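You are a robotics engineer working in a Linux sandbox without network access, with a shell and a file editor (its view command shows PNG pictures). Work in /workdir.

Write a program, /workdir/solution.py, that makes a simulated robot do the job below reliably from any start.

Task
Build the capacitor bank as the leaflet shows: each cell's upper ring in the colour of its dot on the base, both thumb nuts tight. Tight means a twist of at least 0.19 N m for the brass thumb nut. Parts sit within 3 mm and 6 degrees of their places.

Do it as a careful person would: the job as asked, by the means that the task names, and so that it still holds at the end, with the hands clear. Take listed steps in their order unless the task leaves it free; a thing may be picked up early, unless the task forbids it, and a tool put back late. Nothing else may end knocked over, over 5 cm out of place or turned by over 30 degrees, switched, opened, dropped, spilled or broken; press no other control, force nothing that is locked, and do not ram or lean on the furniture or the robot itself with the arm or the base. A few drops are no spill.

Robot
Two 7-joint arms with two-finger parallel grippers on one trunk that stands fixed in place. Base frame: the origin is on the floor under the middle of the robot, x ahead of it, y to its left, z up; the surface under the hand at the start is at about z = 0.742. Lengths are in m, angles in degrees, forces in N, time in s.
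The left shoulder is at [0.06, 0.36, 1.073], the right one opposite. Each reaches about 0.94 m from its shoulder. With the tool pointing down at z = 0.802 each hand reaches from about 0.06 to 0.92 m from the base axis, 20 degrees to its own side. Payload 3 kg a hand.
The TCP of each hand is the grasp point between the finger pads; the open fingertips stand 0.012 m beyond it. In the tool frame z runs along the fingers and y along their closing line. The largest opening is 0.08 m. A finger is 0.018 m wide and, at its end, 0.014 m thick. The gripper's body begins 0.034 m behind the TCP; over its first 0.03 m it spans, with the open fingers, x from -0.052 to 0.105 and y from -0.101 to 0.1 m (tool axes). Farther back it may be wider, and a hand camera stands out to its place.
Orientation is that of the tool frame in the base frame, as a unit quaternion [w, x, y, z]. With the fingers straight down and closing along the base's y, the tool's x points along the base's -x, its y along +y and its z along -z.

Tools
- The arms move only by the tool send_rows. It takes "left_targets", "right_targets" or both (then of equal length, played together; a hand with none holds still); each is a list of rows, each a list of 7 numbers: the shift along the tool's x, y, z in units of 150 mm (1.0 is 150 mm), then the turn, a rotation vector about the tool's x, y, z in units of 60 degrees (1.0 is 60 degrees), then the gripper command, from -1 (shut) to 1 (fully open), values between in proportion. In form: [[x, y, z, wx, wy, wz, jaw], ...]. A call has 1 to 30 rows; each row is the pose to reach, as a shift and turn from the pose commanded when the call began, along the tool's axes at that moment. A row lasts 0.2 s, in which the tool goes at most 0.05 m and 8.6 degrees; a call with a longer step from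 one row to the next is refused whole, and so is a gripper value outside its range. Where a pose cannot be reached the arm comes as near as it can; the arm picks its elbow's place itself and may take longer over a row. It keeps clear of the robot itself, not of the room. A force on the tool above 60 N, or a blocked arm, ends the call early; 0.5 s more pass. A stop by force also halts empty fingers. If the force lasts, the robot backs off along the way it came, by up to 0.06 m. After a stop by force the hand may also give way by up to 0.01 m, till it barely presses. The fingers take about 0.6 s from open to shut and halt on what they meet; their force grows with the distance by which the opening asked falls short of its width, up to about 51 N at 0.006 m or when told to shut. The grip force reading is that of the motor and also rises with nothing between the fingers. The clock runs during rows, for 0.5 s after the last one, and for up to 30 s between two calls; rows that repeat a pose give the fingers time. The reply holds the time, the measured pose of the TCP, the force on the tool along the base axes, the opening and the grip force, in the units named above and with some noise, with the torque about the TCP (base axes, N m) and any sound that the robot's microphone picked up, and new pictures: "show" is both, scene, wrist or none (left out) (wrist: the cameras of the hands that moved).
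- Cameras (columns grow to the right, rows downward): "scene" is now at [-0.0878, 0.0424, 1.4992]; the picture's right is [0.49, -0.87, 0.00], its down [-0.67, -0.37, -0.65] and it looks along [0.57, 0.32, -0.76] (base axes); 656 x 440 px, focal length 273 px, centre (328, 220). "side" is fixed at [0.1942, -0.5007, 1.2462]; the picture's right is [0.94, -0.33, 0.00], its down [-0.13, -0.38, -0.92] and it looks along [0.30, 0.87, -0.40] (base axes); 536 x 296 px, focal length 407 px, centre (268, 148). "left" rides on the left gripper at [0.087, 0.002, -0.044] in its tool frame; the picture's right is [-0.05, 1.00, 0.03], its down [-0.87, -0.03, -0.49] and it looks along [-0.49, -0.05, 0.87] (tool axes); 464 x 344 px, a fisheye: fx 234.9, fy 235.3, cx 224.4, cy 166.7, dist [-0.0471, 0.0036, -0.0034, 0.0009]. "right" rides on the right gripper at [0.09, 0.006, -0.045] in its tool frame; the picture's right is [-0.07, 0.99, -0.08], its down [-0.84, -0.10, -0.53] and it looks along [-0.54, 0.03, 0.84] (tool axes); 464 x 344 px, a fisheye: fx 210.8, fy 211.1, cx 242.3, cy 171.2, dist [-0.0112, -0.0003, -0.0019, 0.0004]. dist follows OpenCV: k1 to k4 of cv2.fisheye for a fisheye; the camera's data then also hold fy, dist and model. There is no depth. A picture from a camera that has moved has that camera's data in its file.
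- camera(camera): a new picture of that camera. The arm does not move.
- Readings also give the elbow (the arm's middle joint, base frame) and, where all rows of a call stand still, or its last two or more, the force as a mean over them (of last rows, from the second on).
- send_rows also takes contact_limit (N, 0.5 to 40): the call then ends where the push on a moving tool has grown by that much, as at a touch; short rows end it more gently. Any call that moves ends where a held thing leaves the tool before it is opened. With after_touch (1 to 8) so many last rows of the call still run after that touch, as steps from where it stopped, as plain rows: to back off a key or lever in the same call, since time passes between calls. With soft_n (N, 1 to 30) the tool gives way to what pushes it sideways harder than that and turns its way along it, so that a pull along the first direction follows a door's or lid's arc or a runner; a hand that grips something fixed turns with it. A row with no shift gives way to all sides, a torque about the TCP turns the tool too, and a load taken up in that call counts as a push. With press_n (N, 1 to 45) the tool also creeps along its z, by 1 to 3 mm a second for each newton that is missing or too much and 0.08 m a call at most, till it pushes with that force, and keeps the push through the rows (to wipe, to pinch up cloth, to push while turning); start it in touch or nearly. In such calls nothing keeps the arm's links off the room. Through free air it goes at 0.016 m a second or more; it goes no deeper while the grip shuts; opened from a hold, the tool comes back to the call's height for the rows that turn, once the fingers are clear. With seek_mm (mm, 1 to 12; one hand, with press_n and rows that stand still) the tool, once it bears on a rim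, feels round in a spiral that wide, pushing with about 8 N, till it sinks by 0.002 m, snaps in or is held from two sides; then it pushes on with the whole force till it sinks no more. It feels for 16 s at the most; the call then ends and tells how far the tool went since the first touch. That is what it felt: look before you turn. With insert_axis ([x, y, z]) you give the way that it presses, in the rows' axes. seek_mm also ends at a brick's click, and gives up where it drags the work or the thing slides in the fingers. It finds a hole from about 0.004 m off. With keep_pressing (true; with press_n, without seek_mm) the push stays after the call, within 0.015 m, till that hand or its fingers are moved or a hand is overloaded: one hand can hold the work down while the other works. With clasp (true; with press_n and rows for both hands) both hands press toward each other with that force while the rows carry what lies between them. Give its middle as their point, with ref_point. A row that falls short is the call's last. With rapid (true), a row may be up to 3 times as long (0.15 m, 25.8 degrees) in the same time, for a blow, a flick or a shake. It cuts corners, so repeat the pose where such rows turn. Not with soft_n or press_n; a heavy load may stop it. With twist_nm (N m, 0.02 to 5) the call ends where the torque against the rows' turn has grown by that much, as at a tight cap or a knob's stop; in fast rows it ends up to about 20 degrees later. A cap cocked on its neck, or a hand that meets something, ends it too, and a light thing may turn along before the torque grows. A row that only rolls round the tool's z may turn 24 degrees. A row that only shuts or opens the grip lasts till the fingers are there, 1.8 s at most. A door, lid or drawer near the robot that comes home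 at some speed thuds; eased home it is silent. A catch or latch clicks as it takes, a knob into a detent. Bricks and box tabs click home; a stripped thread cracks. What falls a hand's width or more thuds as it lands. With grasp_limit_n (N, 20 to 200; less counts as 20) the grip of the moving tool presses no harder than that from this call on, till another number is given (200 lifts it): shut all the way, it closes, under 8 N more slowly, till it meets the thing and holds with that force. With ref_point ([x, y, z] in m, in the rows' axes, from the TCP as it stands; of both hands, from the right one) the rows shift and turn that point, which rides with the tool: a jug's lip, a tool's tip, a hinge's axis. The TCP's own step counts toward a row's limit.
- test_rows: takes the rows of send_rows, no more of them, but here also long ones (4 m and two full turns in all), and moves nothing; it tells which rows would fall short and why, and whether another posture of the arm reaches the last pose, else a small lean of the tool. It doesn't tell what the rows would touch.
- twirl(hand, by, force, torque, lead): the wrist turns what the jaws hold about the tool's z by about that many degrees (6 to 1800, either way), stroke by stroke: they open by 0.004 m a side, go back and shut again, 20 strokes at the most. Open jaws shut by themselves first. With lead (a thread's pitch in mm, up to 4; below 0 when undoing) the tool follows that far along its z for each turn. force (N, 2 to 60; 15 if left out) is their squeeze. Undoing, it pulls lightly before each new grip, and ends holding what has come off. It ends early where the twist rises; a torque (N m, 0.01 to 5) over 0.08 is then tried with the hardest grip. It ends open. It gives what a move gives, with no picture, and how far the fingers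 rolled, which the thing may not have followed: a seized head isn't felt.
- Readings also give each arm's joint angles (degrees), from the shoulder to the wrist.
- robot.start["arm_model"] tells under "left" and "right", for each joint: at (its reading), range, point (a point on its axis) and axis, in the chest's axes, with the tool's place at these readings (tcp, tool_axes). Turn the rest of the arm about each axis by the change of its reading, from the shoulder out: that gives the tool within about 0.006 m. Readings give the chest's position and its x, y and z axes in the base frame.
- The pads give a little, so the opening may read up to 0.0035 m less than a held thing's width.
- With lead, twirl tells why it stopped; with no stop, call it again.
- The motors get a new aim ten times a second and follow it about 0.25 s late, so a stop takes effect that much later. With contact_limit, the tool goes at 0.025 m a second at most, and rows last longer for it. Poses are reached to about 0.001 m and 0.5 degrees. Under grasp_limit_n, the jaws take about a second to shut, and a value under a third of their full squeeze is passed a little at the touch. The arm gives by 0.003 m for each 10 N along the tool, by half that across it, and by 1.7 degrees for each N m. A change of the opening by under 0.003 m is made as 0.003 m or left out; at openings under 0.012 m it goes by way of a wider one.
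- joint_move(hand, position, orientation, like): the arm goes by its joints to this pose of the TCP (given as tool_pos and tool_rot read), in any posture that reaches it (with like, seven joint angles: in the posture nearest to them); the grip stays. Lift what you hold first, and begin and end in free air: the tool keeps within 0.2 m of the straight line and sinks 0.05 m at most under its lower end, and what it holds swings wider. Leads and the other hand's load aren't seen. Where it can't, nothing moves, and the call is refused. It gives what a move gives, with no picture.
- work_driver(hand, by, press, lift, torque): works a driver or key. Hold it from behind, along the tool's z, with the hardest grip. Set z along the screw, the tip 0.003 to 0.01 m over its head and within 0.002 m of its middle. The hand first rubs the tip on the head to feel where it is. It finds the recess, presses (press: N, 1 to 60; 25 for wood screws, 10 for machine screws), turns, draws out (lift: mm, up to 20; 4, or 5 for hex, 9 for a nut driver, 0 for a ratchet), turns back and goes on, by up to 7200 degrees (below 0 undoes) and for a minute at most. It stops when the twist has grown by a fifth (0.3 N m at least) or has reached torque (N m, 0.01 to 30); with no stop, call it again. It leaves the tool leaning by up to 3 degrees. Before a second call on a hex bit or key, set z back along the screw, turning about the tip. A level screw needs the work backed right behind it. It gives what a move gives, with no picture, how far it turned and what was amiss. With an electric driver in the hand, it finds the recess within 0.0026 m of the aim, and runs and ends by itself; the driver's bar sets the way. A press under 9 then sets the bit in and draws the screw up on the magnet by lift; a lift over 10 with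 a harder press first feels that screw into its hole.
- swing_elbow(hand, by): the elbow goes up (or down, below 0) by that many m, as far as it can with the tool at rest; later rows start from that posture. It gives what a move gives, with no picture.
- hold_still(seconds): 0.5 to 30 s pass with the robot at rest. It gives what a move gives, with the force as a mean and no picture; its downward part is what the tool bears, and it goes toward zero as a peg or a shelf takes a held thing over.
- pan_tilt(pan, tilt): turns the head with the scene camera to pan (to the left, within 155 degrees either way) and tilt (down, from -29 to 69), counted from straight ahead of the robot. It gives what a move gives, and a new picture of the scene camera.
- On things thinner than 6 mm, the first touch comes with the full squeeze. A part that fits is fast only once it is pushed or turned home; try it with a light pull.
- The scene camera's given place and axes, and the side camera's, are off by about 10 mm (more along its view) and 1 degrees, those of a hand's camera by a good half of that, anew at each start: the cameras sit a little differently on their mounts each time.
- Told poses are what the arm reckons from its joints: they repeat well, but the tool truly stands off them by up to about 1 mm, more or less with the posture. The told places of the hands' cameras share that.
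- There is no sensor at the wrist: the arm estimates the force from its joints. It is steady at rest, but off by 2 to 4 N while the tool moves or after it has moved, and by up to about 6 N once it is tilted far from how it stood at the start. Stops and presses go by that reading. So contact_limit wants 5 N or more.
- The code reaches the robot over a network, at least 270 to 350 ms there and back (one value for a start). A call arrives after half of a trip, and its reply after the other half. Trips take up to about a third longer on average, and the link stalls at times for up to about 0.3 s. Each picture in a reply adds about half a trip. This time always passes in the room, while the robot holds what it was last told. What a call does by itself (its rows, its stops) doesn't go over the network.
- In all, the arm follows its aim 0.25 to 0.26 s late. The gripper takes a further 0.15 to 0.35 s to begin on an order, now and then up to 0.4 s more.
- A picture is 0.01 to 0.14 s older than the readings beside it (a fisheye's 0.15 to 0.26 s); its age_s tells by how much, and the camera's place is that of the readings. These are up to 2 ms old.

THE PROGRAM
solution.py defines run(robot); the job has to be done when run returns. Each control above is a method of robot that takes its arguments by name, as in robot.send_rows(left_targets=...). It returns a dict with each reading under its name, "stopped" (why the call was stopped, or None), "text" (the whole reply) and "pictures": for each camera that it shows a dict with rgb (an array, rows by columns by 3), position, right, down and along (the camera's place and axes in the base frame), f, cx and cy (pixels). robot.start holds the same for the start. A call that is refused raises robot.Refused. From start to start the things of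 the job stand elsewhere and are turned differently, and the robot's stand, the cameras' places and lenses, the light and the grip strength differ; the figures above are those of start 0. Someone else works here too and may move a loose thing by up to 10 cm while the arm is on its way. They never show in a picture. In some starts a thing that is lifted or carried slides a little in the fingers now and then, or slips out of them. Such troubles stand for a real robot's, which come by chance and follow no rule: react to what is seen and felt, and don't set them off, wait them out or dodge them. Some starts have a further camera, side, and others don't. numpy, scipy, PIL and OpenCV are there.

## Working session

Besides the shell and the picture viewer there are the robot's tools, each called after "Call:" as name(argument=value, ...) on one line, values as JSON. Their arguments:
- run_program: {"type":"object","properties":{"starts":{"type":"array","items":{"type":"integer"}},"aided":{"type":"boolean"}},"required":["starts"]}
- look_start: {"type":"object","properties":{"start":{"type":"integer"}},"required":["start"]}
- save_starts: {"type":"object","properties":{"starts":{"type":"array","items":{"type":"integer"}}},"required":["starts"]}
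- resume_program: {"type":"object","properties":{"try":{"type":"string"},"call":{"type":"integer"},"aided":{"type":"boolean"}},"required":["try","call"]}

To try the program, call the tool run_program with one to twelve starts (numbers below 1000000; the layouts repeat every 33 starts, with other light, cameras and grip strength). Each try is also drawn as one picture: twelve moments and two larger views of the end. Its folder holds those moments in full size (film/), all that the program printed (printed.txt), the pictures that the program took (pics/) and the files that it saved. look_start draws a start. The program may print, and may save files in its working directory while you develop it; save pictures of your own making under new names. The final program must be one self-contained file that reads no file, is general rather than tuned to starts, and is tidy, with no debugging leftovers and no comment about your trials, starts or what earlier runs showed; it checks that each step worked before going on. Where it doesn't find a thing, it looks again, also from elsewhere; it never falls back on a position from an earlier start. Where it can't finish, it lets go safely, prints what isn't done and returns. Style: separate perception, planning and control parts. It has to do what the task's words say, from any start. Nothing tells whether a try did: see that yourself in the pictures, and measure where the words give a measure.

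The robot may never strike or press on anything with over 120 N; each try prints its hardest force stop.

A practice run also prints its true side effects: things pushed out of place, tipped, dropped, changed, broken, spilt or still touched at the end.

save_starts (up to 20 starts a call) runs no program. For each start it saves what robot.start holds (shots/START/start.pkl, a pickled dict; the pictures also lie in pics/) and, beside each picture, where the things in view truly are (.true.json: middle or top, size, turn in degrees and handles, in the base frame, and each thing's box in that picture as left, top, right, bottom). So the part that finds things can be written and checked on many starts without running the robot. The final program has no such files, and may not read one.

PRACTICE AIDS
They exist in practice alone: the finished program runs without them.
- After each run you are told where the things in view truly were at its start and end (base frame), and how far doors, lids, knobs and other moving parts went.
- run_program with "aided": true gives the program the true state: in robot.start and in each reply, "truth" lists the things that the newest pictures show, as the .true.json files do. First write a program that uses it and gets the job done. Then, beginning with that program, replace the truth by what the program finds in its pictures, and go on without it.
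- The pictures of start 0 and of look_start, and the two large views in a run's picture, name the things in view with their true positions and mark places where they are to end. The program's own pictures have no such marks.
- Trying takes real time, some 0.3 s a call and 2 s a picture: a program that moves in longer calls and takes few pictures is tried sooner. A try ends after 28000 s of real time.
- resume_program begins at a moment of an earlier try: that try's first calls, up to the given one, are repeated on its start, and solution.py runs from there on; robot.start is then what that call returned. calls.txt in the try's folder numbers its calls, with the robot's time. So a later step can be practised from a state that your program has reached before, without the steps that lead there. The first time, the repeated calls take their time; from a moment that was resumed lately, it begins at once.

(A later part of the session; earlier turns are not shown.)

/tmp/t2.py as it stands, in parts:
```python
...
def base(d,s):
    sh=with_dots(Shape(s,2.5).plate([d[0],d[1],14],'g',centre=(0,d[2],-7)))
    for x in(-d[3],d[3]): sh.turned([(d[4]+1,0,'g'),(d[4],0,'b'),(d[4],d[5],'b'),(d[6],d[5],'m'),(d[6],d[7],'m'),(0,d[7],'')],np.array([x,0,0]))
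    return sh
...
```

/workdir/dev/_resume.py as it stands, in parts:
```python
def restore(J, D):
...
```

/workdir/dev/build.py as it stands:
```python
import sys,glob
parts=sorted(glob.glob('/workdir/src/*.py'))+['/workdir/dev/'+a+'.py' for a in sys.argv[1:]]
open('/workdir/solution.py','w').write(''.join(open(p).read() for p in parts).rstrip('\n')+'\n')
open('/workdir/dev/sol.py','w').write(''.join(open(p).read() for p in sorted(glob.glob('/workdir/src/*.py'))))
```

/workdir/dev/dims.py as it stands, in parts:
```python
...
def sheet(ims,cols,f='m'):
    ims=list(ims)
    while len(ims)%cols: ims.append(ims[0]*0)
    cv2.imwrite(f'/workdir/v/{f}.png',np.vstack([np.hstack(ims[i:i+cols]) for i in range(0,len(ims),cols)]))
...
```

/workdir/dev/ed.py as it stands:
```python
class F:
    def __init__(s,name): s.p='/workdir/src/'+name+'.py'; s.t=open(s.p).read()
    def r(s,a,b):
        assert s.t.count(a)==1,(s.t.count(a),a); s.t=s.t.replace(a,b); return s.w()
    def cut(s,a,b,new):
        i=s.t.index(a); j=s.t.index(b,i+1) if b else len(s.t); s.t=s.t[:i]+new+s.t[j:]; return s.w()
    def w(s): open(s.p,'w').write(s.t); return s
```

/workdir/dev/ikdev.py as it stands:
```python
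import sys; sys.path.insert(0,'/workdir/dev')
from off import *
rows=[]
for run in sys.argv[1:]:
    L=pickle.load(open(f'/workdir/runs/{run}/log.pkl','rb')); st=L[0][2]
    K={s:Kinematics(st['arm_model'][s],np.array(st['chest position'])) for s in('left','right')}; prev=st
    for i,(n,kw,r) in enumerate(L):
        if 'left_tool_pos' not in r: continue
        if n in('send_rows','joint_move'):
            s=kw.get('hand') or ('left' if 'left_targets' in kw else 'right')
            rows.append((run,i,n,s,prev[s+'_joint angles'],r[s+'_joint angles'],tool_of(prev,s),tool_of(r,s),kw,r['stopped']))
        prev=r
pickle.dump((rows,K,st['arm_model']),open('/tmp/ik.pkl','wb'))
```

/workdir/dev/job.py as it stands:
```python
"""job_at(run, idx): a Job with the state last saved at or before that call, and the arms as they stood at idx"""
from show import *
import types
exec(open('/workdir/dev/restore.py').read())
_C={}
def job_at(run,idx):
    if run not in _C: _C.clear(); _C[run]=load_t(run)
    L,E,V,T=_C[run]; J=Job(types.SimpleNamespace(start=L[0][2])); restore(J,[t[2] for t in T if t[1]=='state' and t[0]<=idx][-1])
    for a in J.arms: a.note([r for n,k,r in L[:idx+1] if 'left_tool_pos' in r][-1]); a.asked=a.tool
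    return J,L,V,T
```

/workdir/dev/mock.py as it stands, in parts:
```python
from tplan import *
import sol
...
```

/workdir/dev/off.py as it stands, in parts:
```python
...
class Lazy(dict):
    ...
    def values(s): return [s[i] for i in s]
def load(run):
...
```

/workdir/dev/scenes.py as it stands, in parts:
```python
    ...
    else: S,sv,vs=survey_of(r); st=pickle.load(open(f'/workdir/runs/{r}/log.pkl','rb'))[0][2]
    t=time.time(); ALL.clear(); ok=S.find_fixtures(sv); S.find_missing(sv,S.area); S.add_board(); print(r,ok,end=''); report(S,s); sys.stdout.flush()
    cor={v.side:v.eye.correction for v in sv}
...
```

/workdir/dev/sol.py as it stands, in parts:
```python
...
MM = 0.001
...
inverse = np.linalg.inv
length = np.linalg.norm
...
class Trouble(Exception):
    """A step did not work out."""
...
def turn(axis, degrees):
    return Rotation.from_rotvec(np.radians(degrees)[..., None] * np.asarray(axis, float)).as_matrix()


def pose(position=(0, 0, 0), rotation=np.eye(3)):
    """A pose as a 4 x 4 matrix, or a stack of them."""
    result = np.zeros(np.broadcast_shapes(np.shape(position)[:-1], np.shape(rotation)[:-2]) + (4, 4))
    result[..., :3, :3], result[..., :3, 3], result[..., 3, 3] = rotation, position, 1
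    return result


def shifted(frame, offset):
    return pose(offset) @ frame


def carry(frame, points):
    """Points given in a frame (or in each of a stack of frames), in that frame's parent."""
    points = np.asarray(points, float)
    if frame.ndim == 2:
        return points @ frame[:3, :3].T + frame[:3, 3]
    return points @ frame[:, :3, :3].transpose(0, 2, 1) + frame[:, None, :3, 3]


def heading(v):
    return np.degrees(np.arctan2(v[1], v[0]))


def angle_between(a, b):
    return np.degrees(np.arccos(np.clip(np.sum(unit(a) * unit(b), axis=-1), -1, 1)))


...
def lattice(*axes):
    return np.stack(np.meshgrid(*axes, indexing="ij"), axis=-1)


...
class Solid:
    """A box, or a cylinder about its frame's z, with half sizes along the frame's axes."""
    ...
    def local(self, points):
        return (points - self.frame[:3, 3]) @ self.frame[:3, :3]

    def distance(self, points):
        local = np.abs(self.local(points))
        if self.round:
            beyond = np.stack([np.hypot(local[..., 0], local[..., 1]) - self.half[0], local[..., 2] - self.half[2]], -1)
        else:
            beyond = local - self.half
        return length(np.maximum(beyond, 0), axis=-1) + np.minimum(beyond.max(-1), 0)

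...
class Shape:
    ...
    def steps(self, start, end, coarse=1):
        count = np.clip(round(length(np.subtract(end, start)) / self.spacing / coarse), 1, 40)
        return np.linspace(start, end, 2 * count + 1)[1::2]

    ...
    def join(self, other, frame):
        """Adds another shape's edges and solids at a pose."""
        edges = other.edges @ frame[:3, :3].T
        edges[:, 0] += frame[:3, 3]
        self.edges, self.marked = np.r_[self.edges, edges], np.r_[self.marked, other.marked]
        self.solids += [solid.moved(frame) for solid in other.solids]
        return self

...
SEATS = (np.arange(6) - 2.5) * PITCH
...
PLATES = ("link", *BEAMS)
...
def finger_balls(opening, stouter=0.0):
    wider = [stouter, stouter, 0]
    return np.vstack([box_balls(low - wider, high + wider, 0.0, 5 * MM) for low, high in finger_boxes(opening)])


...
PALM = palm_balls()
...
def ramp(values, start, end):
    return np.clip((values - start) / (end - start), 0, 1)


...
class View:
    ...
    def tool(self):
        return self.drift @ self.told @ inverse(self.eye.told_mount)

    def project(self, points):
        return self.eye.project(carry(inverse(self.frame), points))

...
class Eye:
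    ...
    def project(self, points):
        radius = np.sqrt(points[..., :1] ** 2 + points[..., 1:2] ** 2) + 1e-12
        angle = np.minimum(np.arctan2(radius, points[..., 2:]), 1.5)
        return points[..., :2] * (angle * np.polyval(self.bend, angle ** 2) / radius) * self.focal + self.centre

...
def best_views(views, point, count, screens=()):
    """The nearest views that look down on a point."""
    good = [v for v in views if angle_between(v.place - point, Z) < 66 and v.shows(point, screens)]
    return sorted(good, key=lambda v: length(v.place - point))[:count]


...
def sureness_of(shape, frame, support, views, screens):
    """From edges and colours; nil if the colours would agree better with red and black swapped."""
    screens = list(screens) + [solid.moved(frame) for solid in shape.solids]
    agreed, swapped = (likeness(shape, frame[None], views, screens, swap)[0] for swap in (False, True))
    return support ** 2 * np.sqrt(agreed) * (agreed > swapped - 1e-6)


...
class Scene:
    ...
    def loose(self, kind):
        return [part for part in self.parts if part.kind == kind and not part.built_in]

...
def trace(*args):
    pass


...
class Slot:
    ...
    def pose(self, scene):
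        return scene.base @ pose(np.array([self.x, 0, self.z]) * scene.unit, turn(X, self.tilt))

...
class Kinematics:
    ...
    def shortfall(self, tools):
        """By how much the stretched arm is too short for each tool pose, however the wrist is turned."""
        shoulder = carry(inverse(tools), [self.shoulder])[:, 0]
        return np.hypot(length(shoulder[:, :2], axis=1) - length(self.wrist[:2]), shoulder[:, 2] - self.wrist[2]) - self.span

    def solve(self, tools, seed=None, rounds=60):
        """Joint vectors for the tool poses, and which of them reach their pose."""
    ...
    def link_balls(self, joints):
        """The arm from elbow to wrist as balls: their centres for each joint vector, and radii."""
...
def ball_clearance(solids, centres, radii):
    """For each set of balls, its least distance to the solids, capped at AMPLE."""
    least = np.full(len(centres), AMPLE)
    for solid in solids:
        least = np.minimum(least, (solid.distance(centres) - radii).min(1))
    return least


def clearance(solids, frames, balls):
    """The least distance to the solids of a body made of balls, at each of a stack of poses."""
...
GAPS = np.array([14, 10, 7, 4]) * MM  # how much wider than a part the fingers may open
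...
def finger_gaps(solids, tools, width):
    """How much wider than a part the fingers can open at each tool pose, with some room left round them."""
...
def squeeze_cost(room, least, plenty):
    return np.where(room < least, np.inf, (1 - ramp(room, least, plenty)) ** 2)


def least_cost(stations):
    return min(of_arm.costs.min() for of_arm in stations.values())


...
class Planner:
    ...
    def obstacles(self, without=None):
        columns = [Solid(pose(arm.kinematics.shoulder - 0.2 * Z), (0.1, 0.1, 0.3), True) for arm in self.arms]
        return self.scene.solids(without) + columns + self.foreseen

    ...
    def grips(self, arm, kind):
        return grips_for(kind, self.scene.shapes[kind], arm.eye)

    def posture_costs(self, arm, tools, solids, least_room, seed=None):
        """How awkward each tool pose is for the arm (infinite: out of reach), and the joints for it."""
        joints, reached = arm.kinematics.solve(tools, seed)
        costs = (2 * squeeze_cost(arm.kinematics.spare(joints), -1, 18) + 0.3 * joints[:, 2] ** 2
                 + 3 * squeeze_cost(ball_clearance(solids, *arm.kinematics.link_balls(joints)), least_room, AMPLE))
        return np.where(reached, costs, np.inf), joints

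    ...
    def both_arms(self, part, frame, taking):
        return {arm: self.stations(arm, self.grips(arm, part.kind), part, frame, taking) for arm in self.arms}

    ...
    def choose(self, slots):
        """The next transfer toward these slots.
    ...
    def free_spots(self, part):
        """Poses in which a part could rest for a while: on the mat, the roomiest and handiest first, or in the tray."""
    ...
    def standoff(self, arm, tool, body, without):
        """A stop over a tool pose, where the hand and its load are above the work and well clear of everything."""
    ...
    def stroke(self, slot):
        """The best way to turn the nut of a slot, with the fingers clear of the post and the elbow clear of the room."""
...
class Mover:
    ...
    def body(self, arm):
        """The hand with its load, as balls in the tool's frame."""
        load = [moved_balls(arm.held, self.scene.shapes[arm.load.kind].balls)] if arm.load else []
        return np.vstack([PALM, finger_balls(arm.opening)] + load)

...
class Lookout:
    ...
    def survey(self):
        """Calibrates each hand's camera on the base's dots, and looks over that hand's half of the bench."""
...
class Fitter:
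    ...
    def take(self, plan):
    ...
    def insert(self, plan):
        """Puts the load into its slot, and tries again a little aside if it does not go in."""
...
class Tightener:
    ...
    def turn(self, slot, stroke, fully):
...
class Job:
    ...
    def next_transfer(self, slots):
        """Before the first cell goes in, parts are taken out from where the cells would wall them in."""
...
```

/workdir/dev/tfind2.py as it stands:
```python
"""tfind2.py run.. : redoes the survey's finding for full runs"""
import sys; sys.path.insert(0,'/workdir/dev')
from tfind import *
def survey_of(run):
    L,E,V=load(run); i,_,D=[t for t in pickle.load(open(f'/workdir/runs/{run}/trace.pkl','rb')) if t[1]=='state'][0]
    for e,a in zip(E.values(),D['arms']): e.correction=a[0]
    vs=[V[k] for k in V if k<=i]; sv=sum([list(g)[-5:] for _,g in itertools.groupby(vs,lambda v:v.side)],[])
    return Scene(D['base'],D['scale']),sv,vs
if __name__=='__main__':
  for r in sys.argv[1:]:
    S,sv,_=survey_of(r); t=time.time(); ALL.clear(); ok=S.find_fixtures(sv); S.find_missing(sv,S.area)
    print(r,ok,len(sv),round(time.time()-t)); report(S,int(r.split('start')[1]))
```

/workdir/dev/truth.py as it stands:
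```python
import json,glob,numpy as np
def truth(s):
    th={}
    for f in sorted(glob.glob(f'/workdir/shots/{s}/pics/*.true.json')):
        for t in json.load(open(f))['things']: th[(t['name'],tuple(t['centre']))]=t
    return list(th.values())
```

View /workdir/v/m.png

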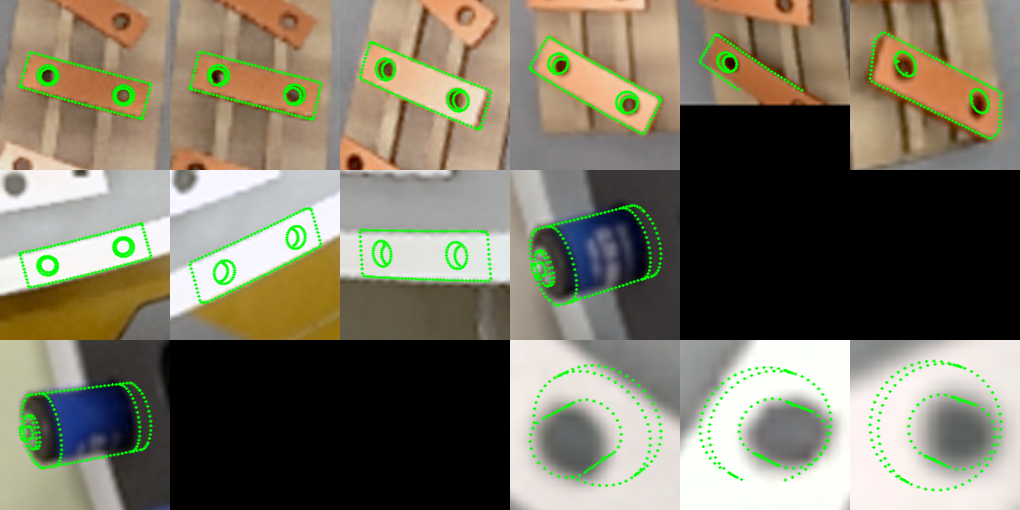

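```bash
cd /workdir && export OMP_NUM_THREADS=1 OPENBLAS_NUM_THREADS=1; cp v/src_019/c_view.py src/c_view.py; cat > /tmp/e.py <<'E'
import sys; sys.path.insert(0,'/workdir/dev')
from ed import F
f=F('e_find')
f.r('''def sureness_of(shape, frame, support, views, screens):''','''def sureness_of(shape, frame, support, views, screens, least_agreement=0.0):''').r('support ** 2 * np.sqrt(agreed) *','support ** 2 * np.sqrt(max(agreed, least_agreement)) *')
f.r('''        trace("see", part.kind, shape, guess, frame, views, screens, support, sureness_of(shape, frame, support, views, screens))
        return sureness_of(shape, frame, support, views, screens), frame
''','''        sureness = sureness_of(shape, frame, support, views, screens, 0.2 * (part.kind in ("link", "nut")))  # glare can bleach these
        trace("see", part.kind, shape, guess, frame, views, screens, support, sureness)
        return sureness, frame
''')
f.r('''        if more > support + 0.1:
            frame, support = tilted''','''        if more > support + (0.22 if kind == "link" else 0.1):
            frame, support = tilted''')
E
python3 /tmp/e.py; python3 dev/build.py rec; sed -i "s/print(r,ok,end=''); report(S,s)/print(r,ok,end=''); report(S,s if s<37 else s%33)/" dev/scenes.py
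(python3 dev/scenes.py 0 2 > /tmp/s0.txt 2>&1 &) ; python3 dev/scenes.py 1 2 > /tmp/s1.txt 2>&1; sleep 30; cat /tmp/s0.txt /tmp/s1.txt | grep -E "miss \['|li [0-9.]+ !\[[^]]*\] ([3-9]|[1-9][0-9])|rest \[\(0\.[2-9]|Error" | cut -c1-250; ls dev/scenes | wc -l
cat > dev/tplan2.py <<'E'
"""tplan2.py layouts.. : plans the whole job on saved scenes"""
import sys; sys.path.insert(0,'/workdir/dev')
from job import *
import time
def job_for(n,rb=None):
    st,D=pickle.load(open(f'/workdir/dev/scenes/{n}.pkl','rb')); rb=rb or types.SimpleNamespace(); rb.start=st; J=Job(rb); restore(J,D); return J
def play(J,until=None):
    out=[]
    try:
      for step in J.steps[:until]:
        for _ in range(16):
            slots=[s for s in step if s.part is None]
            if not slots: break
            p=J.next_transfer(slots)
            if p.cost>3 or not p.slot: out.append('%s%s:%.0f(%.0f/%.0f)'%(p.arm.side[0].upper(),(p.slot.name[:2]+p.slot.name[-1]) if p.slot else '>'+p.part.kind[:2]+('E' if not p.grip.final else '')+('!' if p.part.kind!=slots[0].kind and slots[0].kind=='cell' else ''),p.cost,angle_between(p.take[:3,2],-Z),angle_between(p.leave[:3,2],-Z)))
            p.part.frame=p.leave@inverse(p.grip.tool)
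            if p.slot: p.slot.part=p.part; p.part.built_in=True
            for a in J.arms: a.parked=a is not p.arm
        else: raise Trouble('LOOP')
      if until is None: out+=['%s%d'%((k:=J.planner.stroke(s)).arm.side[0],k.sweep) for s in J.steps[-1]]
    except Trouble as e: out.append('**'+str(e))
    return ' '.join(out)
if __name__=='__main__':
    for n in sys.argv[1:]: t=time.time(); o=play(job_for(n)); print(n,'%ds'%(time.time()-t),o,flush=True)
E
(python3 dev/tplan2.py $(seq 0 2 32) > /tmp/p0.txt 2>&1 &); (python3 dev/tplan2.py $(seq 1 2 32) > /tmp/p1.txt 2>&1 &) ; sleep 1
```

```text
010_start6 True    ba 0.65, fr 0.54, ce 0.29, li 0.39 ![ 1. -1.  1.] 9, nu 0.66, bl 0.45, nu 0.39, re 0.28 | miss [] | rest [(0.11, 'link'), (0.07, 'nut')]
010_start11 True    fr 0.69, ba 0.61, ce 0.50 ![0. 0. 0.] 180, ce 0.40, li 0.41, nu 0.61, re 0.57, bl 0.37 | miss [] | rest [(0.25, 'nut'), (0.22, 'nut')]
010_start17 True    ba 0.73, fr 0.73, ce 0.43, li 0.40, nu 0.61, re 0.58, bl 0.44 | miss [] | rest [(0.2, 'link'), (0.16, 'link')]
016_start15 True    fr 0.69, ba 0.55, ce 0.23, li 0.35, nu 0.78, bl 0.61, re 0.58 | miss ['cell'] | rest [(0.1, 'link'), (0.09, 'cell')]
019_start31 True    fr 0.70, ba 0.65, ce 0.41, li 0.50, nu 0.66, re 0.53, bl 0.49 | miss [] | rest [(0.2, 'cell'), (0.16, 'nut')]
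010_start13 True    ba 0.70, fr 0.62, ce 0.44, li 0.53, nu 0.67, re 0.52, bl 0.35 | miss [] | rest [(0.22, 'link'), (0.19, 'link')]
016_start14 True    fr 0.68, ba 0.55, ce 0.38 ![-1. -4.  1.] 1, ce 0.30 ![-0. -5.  1.] 1, li 0.37, nu 0.64, re 0.61, nu 0.60, bl 0.45 | miss ['cell'] | rest [(0.12, 'nut'), (0.11, 'nut')]
33
```

```bash
sleep 570; cat /tmp/p0.txt /tmp/p1.txt | sort -n
```

```text
0 141s Lce5:4(25/65) L>ce:7(11/5) L>ceE:11(0/20) Lce1:5(45/45) **no bar can be brought into its place
1 184s R>ba!:0(0/0) L>ce:7(11/5) Rce5:3(25/65) L>ce:8(11/5) Lce3:4(46/45) L>ce:25(21/5) Lce1:5(45/45) l120 l120
2 142s Llo3:3(10/10) Lce3:6(27/65) L>ce:7(5/5) Lce5:6(36/55) L>ceE:9(10/0) Rce1:4(46/45) l120 l120
3 118s L>ceE:10(20/0) Lce5:4(46/45) **no cell can be brought into its place
4 137s L>ce:7(11/5) Lce5:4(36/55) L>ce:9(18/18) Lce3:4(46/45) Lce1:19(45/45) Rblt:3(32/32) l120 l120
5 144s Lce1:5(27/65) L>ce:8(25/27) L>ce:11(15/15) Lce5:4(35/55) l120 l120
6 143s Llo1:3(0/0) Lce5:6(55/35) L>ceE:8(10/0) L>ceE:20(20/0) Lce1:5(45/45) L>liE:4(9/0) Lret:4(48/48) L>nuE:2(10/10) l120 l120
```

```bash
cd /workdir && export OMP_NUM_THREADS=1 OPENBLAS_NUM_THREADS=1; cat > dev/why.py <<'E'
import sys; sys.path.insert(0,'/workdir/dev')
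from tplan2 import *
np.set_printoptions(suppress=True,precision=1,linewidth=200)
def fill(J,n):
    for step in J.steps[:n]:
        for s in step:
            if s.part is None: p=J.scene.loose(s.kind)[0]; p.frame=s.pose(J.scene); p.built_in=True; s.part=p
def why(J,part,frame=None):
    P=J.planner; frame=part.frame if frame is None else frame
    for arm in J.arms:
      for w in sorted({g.width for g in P.grips(arm,part.kind)}):
        gs=[g for g in P.grips(arm,part.kind) if g.width==w]; spins=pose(rotation=turn(Z,np.arange(0,360,180 if part.kind in PLATES else 10)))
        t=(frame@spins@np.array([g.tool for g in gs])[:,None]).reshape(-1,4,4); so=P.obstacles(part)
        t=t[angle_between(t[:,:3,2],-Z)<66]; print(arm.side,len(t),end=' ')
        for name,f in (('reach',lambda t:-arm.kinematics.shortfall(t)),('fing',lambda t:clearance(so,shifted(t,1.5*MM*Z),finger_balls(w+GAPS[-1]))-.2*MM),('palm',lambda t:clearance(so,t,PALM)-1.5*MM),('gap',lambda t:finger_gaps(so,t,w)),('ik',lambda t:arm.kinematics.solve(t)[1]*MM),('links',lambda t:ball_clearance(so,*arm.kinematics.link_balls(arm.kinematics.solve(t)[0]))-3*MM),('up',lambda t:np.isfinite(P.posture_costs(arm,shifted(t,.1*Z),so,3*MM)[0])*MM)):
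            if len(t): c=f(t); t=t[c>0]; print(name,len(t),'(%.1f)'%(c.max()*1e3),end=' ')
        print()
def where(J):
    S=J.scene; print('base',S.base[:3,3]*1e3,round(heading(S.base[:3,0])),round(S.scale,3),'on mat',carry(inverse(S.mat),S.base[:3,3])*1e3)
    for p in S.parts:
        if not p.built_in: print(' ',p.kind,carry(inverse(S.base),p.frame[:3,3])*1e3,'tilt %.0f'%angle_between(p.frame[:3,2],Z))
E
cat > /tmp/a.py <<'E'
import sys; sys.path.insert(0,'/workdir/dev')
from why import *
J=job_for(0); S=J.scene; P=J.planner; bar=S.loose('bar')[0]; fill(J,2); print(least_cost(P.both_arms(bar,bar.frame,True)))
P.foreseen=[Solid(S.base, np.array([SEATS[5] + 17.5, 17.5, 82]) * S.unit)]; print(least_cost(P.both_arms(bar,bar.frame,True)))
for sp in P.free_spots(bar): print(carry(inverse(S.base),sp[:3,3])*1e3,least_cost(P.both_arms(bar,sp,False)))
P.foreseen=[]; fill(J,5); where(J); why(J,bar); t=P.both_arms(bar,bar.frame,True); print([[(round(g.tool[0,3]*1e3),round(angle_between(g.tool[:3,2],-Z)),round(c,1)) for g,c in zip(s.grips,s.costs) if c<99] for s in t.values()])
print([(n,round(carry(inverse((S:=job_for(n).scene).base),S.loose('bar')[0].frame[:3,3])[1]*1e3),round(carry(inverse(S.base),S.loose('frame')[0].frame[:3,3])[1]*1e3),round(carry(inverse(S.mat),S.base[:3,3])[1]*1e3)) for n in range(33)])
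E
python3 /tmp/a.py
```

```text
0.0410432925867256
0.0410432925867256
[  22.4 -170.8  -10.5] 0.1995943790922746
[   2.5 -100.7  -10.5] inf
[ -47.7 -180.6  -10.5] 0.240768155264246
[ 32.9  99.2 -10.5] inf
[-37.1 109.3 -10.5] inf
[102.9 109.  -10.5] inf
[-157.6 -160.4  -10.5] 2.5695744373217875
[  22.4 -170.8  -10.5] 0.1995943790922746
[   2.5 -100.7  -10.5] inf
[ -47.7 -180.6  -10.5] 0.240768155264246
[ 32.9  99.2 -10.5] inf
[-37.1 109.3 -10.5] inf
base [569.8 402.4 757.5] -81 1.051 on mat [ 7.3 30.7 14.7]
  bar [ -30.4 -193.6  -10.5] tilt 0
  nut [414.7  93.3  -7.9] tilt 0
  nut [208.1 157.1  -7.9] tilt 0
left 42 reach 42 (465.3) fing 42 (2.8) palm 42 (30.0) gap 42 (14.0) ik 0 (0.0) 
right 70 reach 20 (58.9) fing 20 (2.8) palm 20 (38.5) gap 20 (14.0) ik 20 (1.0) links 20 (37.0) up 20 (1.0) 
[[], [(28, 0, np.float64(11.7)), (35, 0, np.float64(2.5)), (42, 0, np.float64(2.4)), (-42, 10, np.float64(0.0)), (-35, 10, np.float64(0.0)), (-28, 10, np.float64(0.0)), (-21, 10, np.float64(0.0)), (-14, 10, np.float64(0.0)), (-7, 10, np.float64(0.1)), (0, 10, np.float64(0.6)), (7, 10, np.float64(9.9)), (-42, 20, np.float64(0.2)), (-35, 20, np.float64(0.2)), (-28, 20, np.float64(0.2)), (-21, 20, np.float64(0.2)), (-14, 20, np.float64(0.2)), (-7, 20, np.float64(0.2)), (0, 20, np.float64(0.2)), (7, 20, np.float64(0.2)), (14, 20, np.float64(0.2)), (21, 20, np.float64(0.2)), (28, 20, np.float64(1.0)), (35, 20, np.float64(10.6))]]
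[(0, -194, -98, 31), (1, -93, -162, 20), (2, -200, -108, 17), (3, -198, -107, 27), (4, -185, -105, 28), (5, -206, -125, 30), (6, -214, -108, 25), (7, -181, -105, 25), (8, -184, -87, 25), (9, -167, -83, 25), (10, -174, -96, 25), (11, -199, -125, 25), (12, -180, -101, 24), (13, -192, -97, 24), (14, -191, -105, 27), (15, -176, -106, 30), (16, -183, -104, 32), (17, -205, -121, 26), (18, -203, -115, 36), (19, -166, -90, 25), (20, -180, -97, 23), (21, -195, -102, 25), (22, -202, -131, 15), (23, -197, -106, 30), (24, -187, -97, 25), (25, -190, -92, 25), (26, -172, -83, 25), (27, -186, -121, 26), (28, -180, -118, 25), (29, -196, -101, 32), (30, -165, -95, 25), (31, -166, -101, 23), (32, -198, -103, 24)]
```

```bash
cd /workdir && export OMP_NUM_THREADS=1 OPENBLAS_NUM_THREADS=1; python3 dev/ikdev.py $(ls runs | grep -E "^0(09|1[0-69])" | while read r; do [ -f runs/$r/log.pkl ] && echo $r; done); cat > /tmp/a.py <<'E'
import sys; sys.path.insert(0,'/workdir/dev')
from off import *
np.set_printoptions(precision=0)
rows,K,_=pickle.load(open('/tmp/ik.pkl','rb')); print(len(rows))
R=[r for r in rows if r[2]=='joint_move' and 'like' in r[8] and max(r[5][3],r[8]['like'][3])>157]
for r in sorted(R,key=lambda r:r[8]['like'][3])[-14:]: print(r[0],r[1],r[3],np.array(r[8]['like']),np.array(r[5]),r[5][3])
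print()
R=[r for r in rows if r[2]=='send_rows' and max(r[4][3],r[5][3])>150 and length((r[6]-r[7])[:3,3])>.04]
for r in sorted(R,key=lambda r:max(r[4][3],r[5][3]))[-26:]: print(r[0],r[1],r[3],np.array(r[4]),np.array(r[5]),(r[7]-r[6])[:3,3]*1e3)
E
python3 /tmp/a.py
```

```text
15833
010_start6 17 left [  2.  -9.   3. 161.  18.   9.  15.] [  2.  -9.   3. 162.  18.   9.  15.] 161.6
013_start2 388 right [  9.  -8.   7. 162.  25.  24. -87.] [ 10.  -8.   5. 162.  25.  24. -87.] 161.7
010_start11 20 left [ 52. -19.  -6. 162. -30.  35.  31.] [ 49. -19.  -4. 162. -29.  35.  30.] 162.1
013_start26 5 left [   9.   -5.    7.  162.   60.    2. -153.] [  13.   -5.    2.  162.   60.    2. -153.] 162.0
011_start0 15 left [  8.  -6.  -2. 162.  -9.  10.   8.] [  7.  -6.  -1. 162.  -8.  10.   8.] 162.1
012_start0 14 left [  8.  -6.  -2. 162.  -9.  10.   8.] [  6.  -6.  -0. 162.  -8.  10.   8.] 162.1
013_start8 27 left [  8. -23.  -3. 162. -20.  62.  88.] [  9. -22.  -3. 162. -20.  62.  88.] 162.1
016_start19 224 left [ 25. -13.   2. 162.  10.  28. -63.] [ 26. -13.   1. 162.  10.  28. -63.] 162.5
013_start26 14 left [ 28.  -7.  -3. 163. -12.  11.  13.] [ 24.  -7.   1. 163. -10.  11.  12.] 162.7
009_start0 14 left [ 12. -11.   2. 163.  26.   6. -26.] [ 14. -11.  -0. 164.  25.   6. -26.] 163.5
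013_start8 5 left [ -22.  -41.    1.  164.  -13.   74. -112.] [ -22.  -41.    1.  164.  -13.   75. -112.] 163.6
010_start11 5 left [  12.  -22.   -2.  165.  -10.   48. -105.] [  13.  -22.   -3.  165.  -11.   48. -105.] 164.9
013_start8 21 left [ 55. -35.   1. 166. -14.  81. -26.] [ 53. -35.   2. 166. -13.  81. -26.] 165.7
013_start8 11 left [-26. -22.   9. 170.  55.  43. -98.] [-28. -22.  12. 170.  56.  44. -98.] 169.7

013_start1 1031 right [  18.    7.    0.  159.   14.   23. -160.] [  15.   20.    4.  156.   18.   13. -165.] [  1.  -0. -60.]
016_start19 260 left [-27.  18.  -1. 155.   4.   7.  66.] [-23. -13.  -2. 159.  -1.  34.  73.] [  0. -31. 148.]
019_start32 235 left [-13. -13.  -2. 160.  -3.  44. 110.] [-13.  10.  -2. 159.  -4.  22. 111.] [  -0.    0. -116.]
013_start1 1131 right [  12.   20.    6.  156.   13.   13. -161.] [  12.   -8.    5.  160.    9.   37. -156.] [  0.   0. 132.]
016_start20 279 left [  10.  -12.   -4.  160.   -5.   27. -159.] [  10.   10.   -4.  159.   -8.    6. -157.] [  -0.    0. -109.]
013_start1 1128 right [  13.   -8.    3.  160.    9.   38. -156.] [  13.   14.    5.  158.   13.   18. -160.] [  -1.   -0. -107.]
013_start2 439 right [ 19.  -7.  -4. 160.  -1.  28.  25.] [ 15.  14.   0. 159.  -3.   6.  26.] [  -1.   -0. -104.]
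013_start1 1033 right [  15.   20.    4.  156.   18.   13. -165.] [  16.   -8.    0.  160.    8.   37. -156.] [ -1.  -1. 136.]
013_start2 248 right [ 15.  -7.  -0. 160.  -0.  27.  24.] [ 15.  14.  -0. 158.  -1.   7.  25.] [  -0.   -0. -105.]
013_start2 582 right [ 16.  -7.  -0. 160.  -0.  28.  24.] [ 16.  14.  -0. 158.  -2.   6.  25.] [  -1.    1. -105.]
013_start1 1028 right [  17.   -8.   -1.  160.    8.   37. -156.] [  18.    7.    0.  159.   14.   23. -160.] [ -0.   0. -76.]
016_start20 282 left [  10.   16.   -5.  158.   -9.    1. -156.] [   8.   -7.   -2.  160.   -5.   22. -160.] [ -0.   0. 110.]
013_start2 251 right [ 16.  20.  -1. 156.  -1.   3.  25.] [ 16.  -7.  -0. 160.  -1.  26.  24.] [ -1.  -0. 131.]
019_start32 215 left [ 30.  20. -14. 153. -69.  33. -16.] [ 30. -11. -11. 160. -51.  50. -40.] [ -0.  -1. 142.]
019_start32 273 left [ -9.  -7. -13. 160. -52.  21.  96.] [ 36.  25. -65. 156. -75. -10. 120.] [-31.  30. -89.]
019_start32 277 left [ 35.  36. -61. 158. -55. -19. 107.] [ 43.  -4. -74. 160. -75.  17. 108.] [-2. -2. 81.]
019_start32 239 left [-10.  16.  -5. 158.  -1.  16. 109.] [ -9. -13.  -7. 160.  -5.  44. 112.] [  0.  -0. 142.]
019_start32 211 left [ 27. -10.  -9. 160. -51.  49. -40.] [ 30.  13. -13. 155. -65.  36. -21.] [   1.    0. -109.]
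013_start2 442 right [ 16.  20.  -2. 157.  -3.   2.  27.] [ 16.  -8.  -0. 161.  -2.  26.  26.] [ -1.   0. 131.]
013_start2 585 right [ 18.  21.  -2. 157.  -2.   2.  26.] [ 18.  -7.  -3. 161.  -3.  26.  26.] [ -1.  -0. 131.]
019_start31 435 right [ 20.   9.   0. 160.  -1.  19.  -3.] [ 20. -11.   1. 161.  -0.  38.  -4.] [-0. -0. 98.]
019_start31 433 right [ 20. -11.   0. 161.  -0.  38.  -4.] [ 20.   9.   0. 160.  -1.  19.  -3.] [  1.   0. -98.]
013_start2 389 right [ 10.  -8.   5. 162.  25.  24. -87.] [  12.    8.    8.  159.   43.   12. -102.] [ -1.   0. -74.]
013_start2 394 right [   2.   22.   19.  153.   59.    2. -119.] [ 11.  -8.   4. 162.  24.  24. -87.] [ -1.  -0. 135.]
016_start19 225 left [ 26. -13.   1. 162.  10.  28. -63.] [ 23.  14.   8. 160.  23.   4. -74.] [  -1.    1. -125.]
016_start19 228 left [ 19.  20.  11. 158.  24.  -1. -76.] [ 24. -10.   3. 163.  10.  25. -63.] [ -0.   1. 136.]
```

```bash
cd /workdir && pkill -f tplan2; export OMP_NUM_THREADS=1 OPENBLAS_NUM_THREADS=1; cat /tmp/p0.txt /tmp/p1.txt | sort -n | tail -n +8; cat > /tmp/e.py <<'E'
import sys; sys.path.insert(0,'/workdir/dev')
from ed import F
F('f_kin').r('(22, -19)','(22, -6)').r('(7, -7)','(6, -6)')
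g=F('g_plan')
g.r('''                 lambda t: self.posture_costs(arm, t, solids, 3 * MM)[0],
                 lambda t: 0.3 * self.posture_costs(arm, shifted(t, 0.1 * Z), solids, 3 * MM)[0]]
''','''                 lambda t: self.descent_costs(arm, t, solids)]
''').r('''    def pose_costs(self''','''    def descent_costs(self, arm, tools, solids):
        """How awkward it is for the arm to come straight down to each tool pose without changing its posture."""
        costs, joints = self.posture_costs(arm, tools, solids, 5 * MM)
        good = np.isfinite(costs)
        if good.any():
            more, raised = self.posture_costs(arm, shifted(tools[good], 0.11 * Z), solids, 5 * MM, joints[good])
            costs[good] += 0.3 * more + 6 * ramp(abs(raised - joints[good])[:, ::2].max(1), 0.3, 0.8)
        return costs

    def pose_costs(self''')
g.r('''    def standoff(self, arm, tool, body, without):''','''    def standoff(self, arm, tool, body, without, seed=None):''')
g.r('''        costs, joints = self.posture_costs(arm, tools, solids, 0)
''','''        costs, joints = self.posture_costs(arm, tools, solids, 0, arm.kinematics.solve(tool[None], seed)[0])
''')
F('i_move').r('self.planner.standoff(arm, clear, self.body(arm), arm.load)','self.planner.standoff(arm, clear, self.body(arm), arm.load, arm.joints)')
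E
python3 /tmp/e.py; python3 dev/build.py rec; cat > /tmp/a.py <<'E'
import sys; sys.path.insert(0,'/workdir/dev')
from why import *
J,L,V,T=job_at('019_start32',268); a=J.arms[0]; K=a.kinematics; P=J.planner
t=[t for t in T if t[1]=='plan' and t[0]<=270][-1]; part=min(J.scene.parts,key=lambda p:length((p.frame-t[3])[:3,3])); so=P.obstacles(part)
for dz in (0,.03,.1,.12):
    q,r=K.solve(shifted(t[3],dz*Z)[None]); print(np.degrees(q),r,ball_clearance(so,*K.link_balls(q))*1e3)
print(P.descent_costs(a,t[3][None],so))
for i in (273,275,277):
    q=np.radians([L[i][2]['left_joint angles']]); c,r=K.link_balls(q); print(i,{k:(round(float((d:=s.distance(c[0])-r).min())*1e3),int(d.argmin())) for k,s in list(J.scene.fixtures.items())+[('col',so[-2])] if (s.distance(c[0])-r).min()<.05})
p=P.choose([s for s in J.steps[2] if s.part is None]); print(p.cost,p.arm.side,p.part is part,p.slot and p.slot.name,np.degrees(K.solve(p.take[None])[0]))
E
python3 /tmp/a.py
```

```text
7 149s Rlo3:4(10/10) R>ce:6(5/5) Lce5:4(46/45) L>ce:7(11/5) Lce3:4(46/45) L>ceE:26(40/10) Lce1:4(46/45) l120 r120
8 135s Llo1:5(10/10) Llo3:6(10/10) Rcee:8(20/20) Lce5:6(36/55) L>ce:6(5/5) Lce1:3(25/65) L>ceE:20(0/0) Rce3:4(35/55) Lup1:4(30/30) Rclr:4(10/10) l120 r120
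9 150s L>ce:7(5/11) Lce5:4(36/55) L>ce:7(5/5) Lce3:4(36/55) L>ceE:13(30/0) Lce1:5(36/55) l120 l120
[[ 31.1  30.3 -52.2 161.7 -28.5 -15.5  82.7]] [ True] [36.3]
[[ 37.6  24.7 -65.2 159.9 -56.4  -9.6 103.2]] [ True] [11.4]
[[-13.2  -5.6 -17.1 162.2 -63.3  15.6  98.7]] [ True] [16.4]
[[-17.2 -10.2 -11.8 163.7 -55.   18.   91.2]] [ True] [25.3]
[8.]
273 {'wall': (-4, 2)}
275 {'wall': (7, 2)}
277 {'wall': (9, 2), 'col': (41, 13)}
2.881758903700989 left False cell 1 [[ 51.   44.4  -9.1 101.8 -16.8  63.2 -27.4]]
```

```bash
cd /workdir && export OMP_NUM_THREADS=1 OPENBLAS_NUM_THREADS=1; python3 - <<'E'
import sys; sys.path.insert(0,'/workdir/dev')
from ed import F
F('g_plan').r('6 * ramp(abs(raised - joints[good])[:, ::2].max(1), 0.3, 0.8)','6 * squeeze_cost(-abs(raised - joints[good])[:, ::2].max(1), -0.7, -0.25)')
E
python3 dev/build.py rec; cat > /tmp/a.py <<'E'
import sys; sys.path.insert(0,'/workdir/dev')
from why import *
J=job_for(sys.argv[1]); fill(J,2); where(J); S=J.scene
for _ in range(12):
    slots=[s for s in J.steps[2] if s.part is None]
    if not slots: break
    try: p=J.planner.choose(slots)
    except Trouble as e:
        print(e,[s.name for s in slots]); c=S.loose('cell')[0]; print(c.frame[:3,3]*1e3,c.frame[:3,2]); why(J,c); why(J,c,slots[0].pose(S))
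        for nm,st in(('take',J.planner.both_arms(c,c.frame,True)),('leave',J.planner.both_arms(c,slots[0].pose(S),False))):
            s=st[J.arms[0]]; print(nm,[(round(heading([g.tool[2,2],g.tool[0,2]])),round(g.tool[2,3]*1e3),round(float(c))) for g,c in zip(s.grips,s.costs) if c<99])
        break
    print(p.arm.side,p.part.frame[:3,3]*1e3,'%.0f'%angle_between(p.part.frame[:3,2],Z),p.slot and p.slot.name,round(p.cost,1))
    p.part.frame=p.leave@inverse(p.grip.tool)
    if p.slot: p.slot.part=p.part; p.part.built_in=True
E
python3 /tmp/a.py 3 > /tmp/o3.txt & python3 /tmp/a.py 13 > /tmp/o13.txt; wait; cat /tmp/o3.txt /tmp/o13.txt | grep -v -E "^  (link|nut|red|black|bar)" | cut -c1-700
```

```text
base [649.6  48.1 755.4] -96 0.996 on mat [ 8.7 26.9 13.9]
  cell [-229.7  -87.9   28.7] tilt 180
  cell [-242.8   55.3   28.6] tilt 180
  cell [-305.8  -22.4   28.5] tilt 180
  cell [-273.8 -168.6    3.5] tilt 90
  cell [-235.3  248.8    3.5] tilt 90
  cell [-129.4   97.9    3.5] tilt 90
right [509.1 337.2 758.9] 90 cell 3 2.5
left [759.9 167.1 758.9] 90 None 9.5
left [511.6 -12.4 758.9] 90 cell 5 4.3
left [585.  285.4 784.2] 180 cell 2 0.4
left [657.7 354.6 783.9] 180 cell 4 0.4
left [728.8 284.1 784. ] 180 cell 6 0.6
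no cell can be brought into its place ['cell 1']
[920.6 257.4 758.9] [-0.2 -1.  -0. ]
left 2332 reach 538 (30.9) fing 0 (-3.0) 
left 26 reach 10 (41.8) fing 0 (-16.4) 
right 2332 reach 0 (-135.8) 
right 26 reach 0 (-169.5) 
left 2844 reach 2516 (267.5) fing 1086 (21.4) palm 354 (23.9) gap 342 (14.0) ik 341 (1.0) links 341 (37.0) up 341 (1.0) 
left 0 
right 2844 reach 1542 (122.5) fing 540 (20.6) palm 309 (23.9) gap 299 (14.0) ik 284 (1.0) links 284 (37.0) up 277 (1.0) 
right 0 
take []
leave [(-125, 30, 5), (-135, 27, 4), (-135, 31, 2), (-145, 22, 4), (-145, 28, 1), (-145, 32, 1), (-155, 18, 2), (-155, 22, 1), (-155, 28, 0), (-155, 32, 0), (-165, 18, 0), (-165, 23, 0), (-165, 28, 0), (-165, 33, 0), (-175, 18, 0), (-175, 23, 0), (-175, 28, 0), (-175, 33, 0), (175, 18, 1), (175, 23, 0), (175, 28, 0), (175, 33, 0), (165, 18, 0), (165, 23, 0), (165, 28, 0), (165, 33, 0), (155, 18, 2), (155, 22, 1), (155, 28, 0), (155, 32, 0), (145, 22, 6), (145, 28, 2), (145, 32, 2), (135, 27, 6), (135, 31, 5), (125, 30, 8), (180, 20, 0)]
base [659.2  82.5 748.8] -96 0.992 on mat [ 8.  23.7 13.9]
  cell [-321.5  252.9    3.5] tilt 90
  cell [-404.7  -50.     3.5] tilt 90
  cell [-212.7   34.5   28.9] tilt 180
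  cell [-218.7 -108.    28.7] tilt 180
  cell [-285.   -33.7   29. ] tilt 180
  cell [63.7 95.7  3.5] tilt 90
left [747.6   9.  752.3] 90 None 6.1
left [522.2 -12.6 752.3] 90 cell 5 2.8
left [944.7 375.4 752.3] 90 None 10.2
right [522.2 -12.6 752.3] 90 cell 1 3.2
left [652.4 490.3 752.3] 90 None 17.4
left [531.2  56.8 752.3] 90 cell 3 3.6
left [716.1 290.4 777.8] 180 cell 4 0.4
left [655.8 369.5 777.8] 180 cell 2 0.4
left [575.  311.4 777.6] 180 cell 6 0.6
```

```bash
cd /workdir && export OMP_NUM_THREADS=1 OPENBLAS_NUM_THREADS=1; cat > /tmp/a.py <<'E'
import sys; sys.path.insert(0,'/workdir/dev')
from why import *
J=job_for(3); S=J.scene; c=max(S.loose('cell'),key=lambda p:p.frame[0,3]); lf=S.fixtures['leaflet']
print('cell in leaflet frame',lf.local(c.frame[:3,3])*1e3,np.array(lf.half)*1e3,lf.frame[:3,:3].T@c.frame[:3,2], 'mat',carry(inverse(S.mat),c.frame[:3,3])*1e3)
L,E,vs,o=survey('010_start3'); ims=[]
for v in best_views(vs,c.frame[:3,3],3):
    im=v.rgb.clip(0,255).astype(np.uint8)[...,::-1].copy()
    for a,b in itertools.combinations(lattice(*[[-1,1]]*3).reshape(-1,3),2):
        if abs(a-b).sum()==2:
            for p in v.project(carry(lf.frame,np.linspace(a,b,60)*lf.half)): cv2.circle(im,tuple(p.astype(int)),0,(0,255,0))
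    ims.append(im)
ims.append(cv2.resize(cv2.imread('/workdir/shots/3/pics/000_scene.png')[40:212,200:432],(464,344)))
sheet(ims,2)
E
python3 /tmp/a.py
```

```text
cell in leaflet frame [-271.7 -107.8   14.7] [230.  165.6  80. ] [ 1.  -0.   0.1] mat [-240.2  262.    17.4]
```

View /workdir/v/m.png

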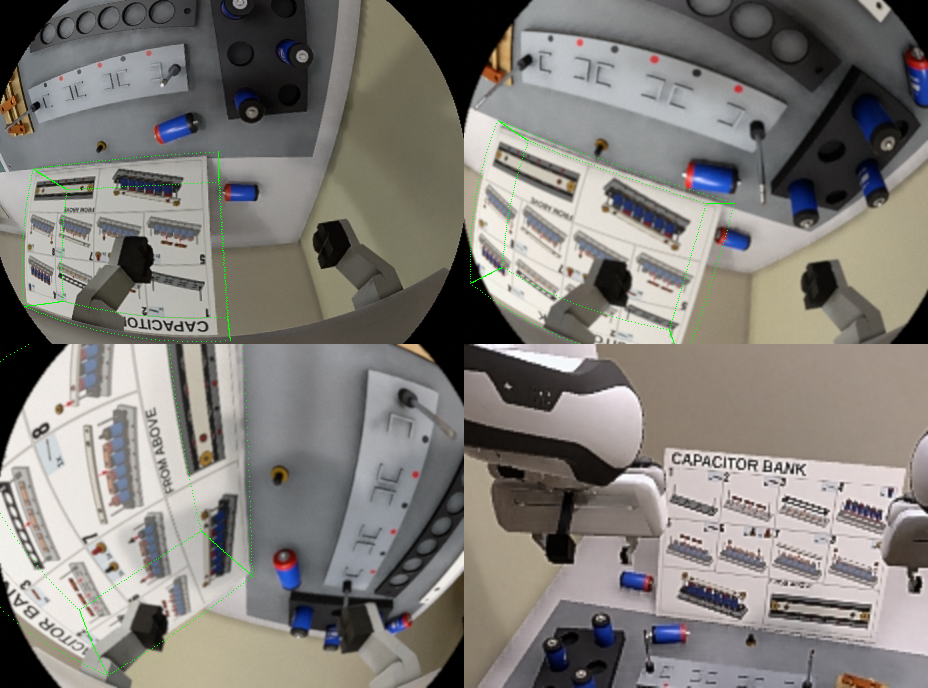

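```bash
cd /workdir && export OMP_NUM_THREADS=1 OPENBLAS_NUM_THREADS=1
sed -i 's/^from tplan import \*/from tplan2 import */; s/J=job_of(\[r for r in SURVEYS if r.endswith(.start.+sys.argv\[1\])\]\[0\],rb)/J=job_for(sys.argv[1],rb)/' dev/mock.py; (python3 dev/tplan2.py 0 23 21 > /tmp/p0.txt 2>&1 &); timeout 560 python3 dev/mock.py 1 0.03 1 | grep -v "^   " | tail -32; cat /tmp/p0.txt
```

```text
left hand: link to lower link 2
trouble: the link is not where it was
right hand: link to lower link 2
right hand: link to lower link 1
right hand: link to lower link 3
right hand: frame to cell frame
trouble: the frame is not where it was
left hand: frame to cell frame
trouble: the frame has slipped
trouble: the cell frame does not go in
left hand: frame to cell frame
trouble: the frame has slipped
trouble: the frame has slipped
left hand: frame to cell frame
trouble: the frame has slipped
trouble: the cell frame does not go in
left hand: frame to cell frame
trouble: the bank is not where it was
trouble: the frame has slipped
left hand: frame to cell frame
trouble: the frame has slipped
trouble: the cell frame does not go in
GIVE UP there were too many troubles
not done: cell frame, cell 1, cell 2, cell 3, cell 4, cell 5, cell 6, upper link 1, upper link 2, red post, black post, clamp bar, left thumb nut, right thumb nut, tightening the left thumb nut, tightening the right thumb nut
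665 calls 1359 s
```

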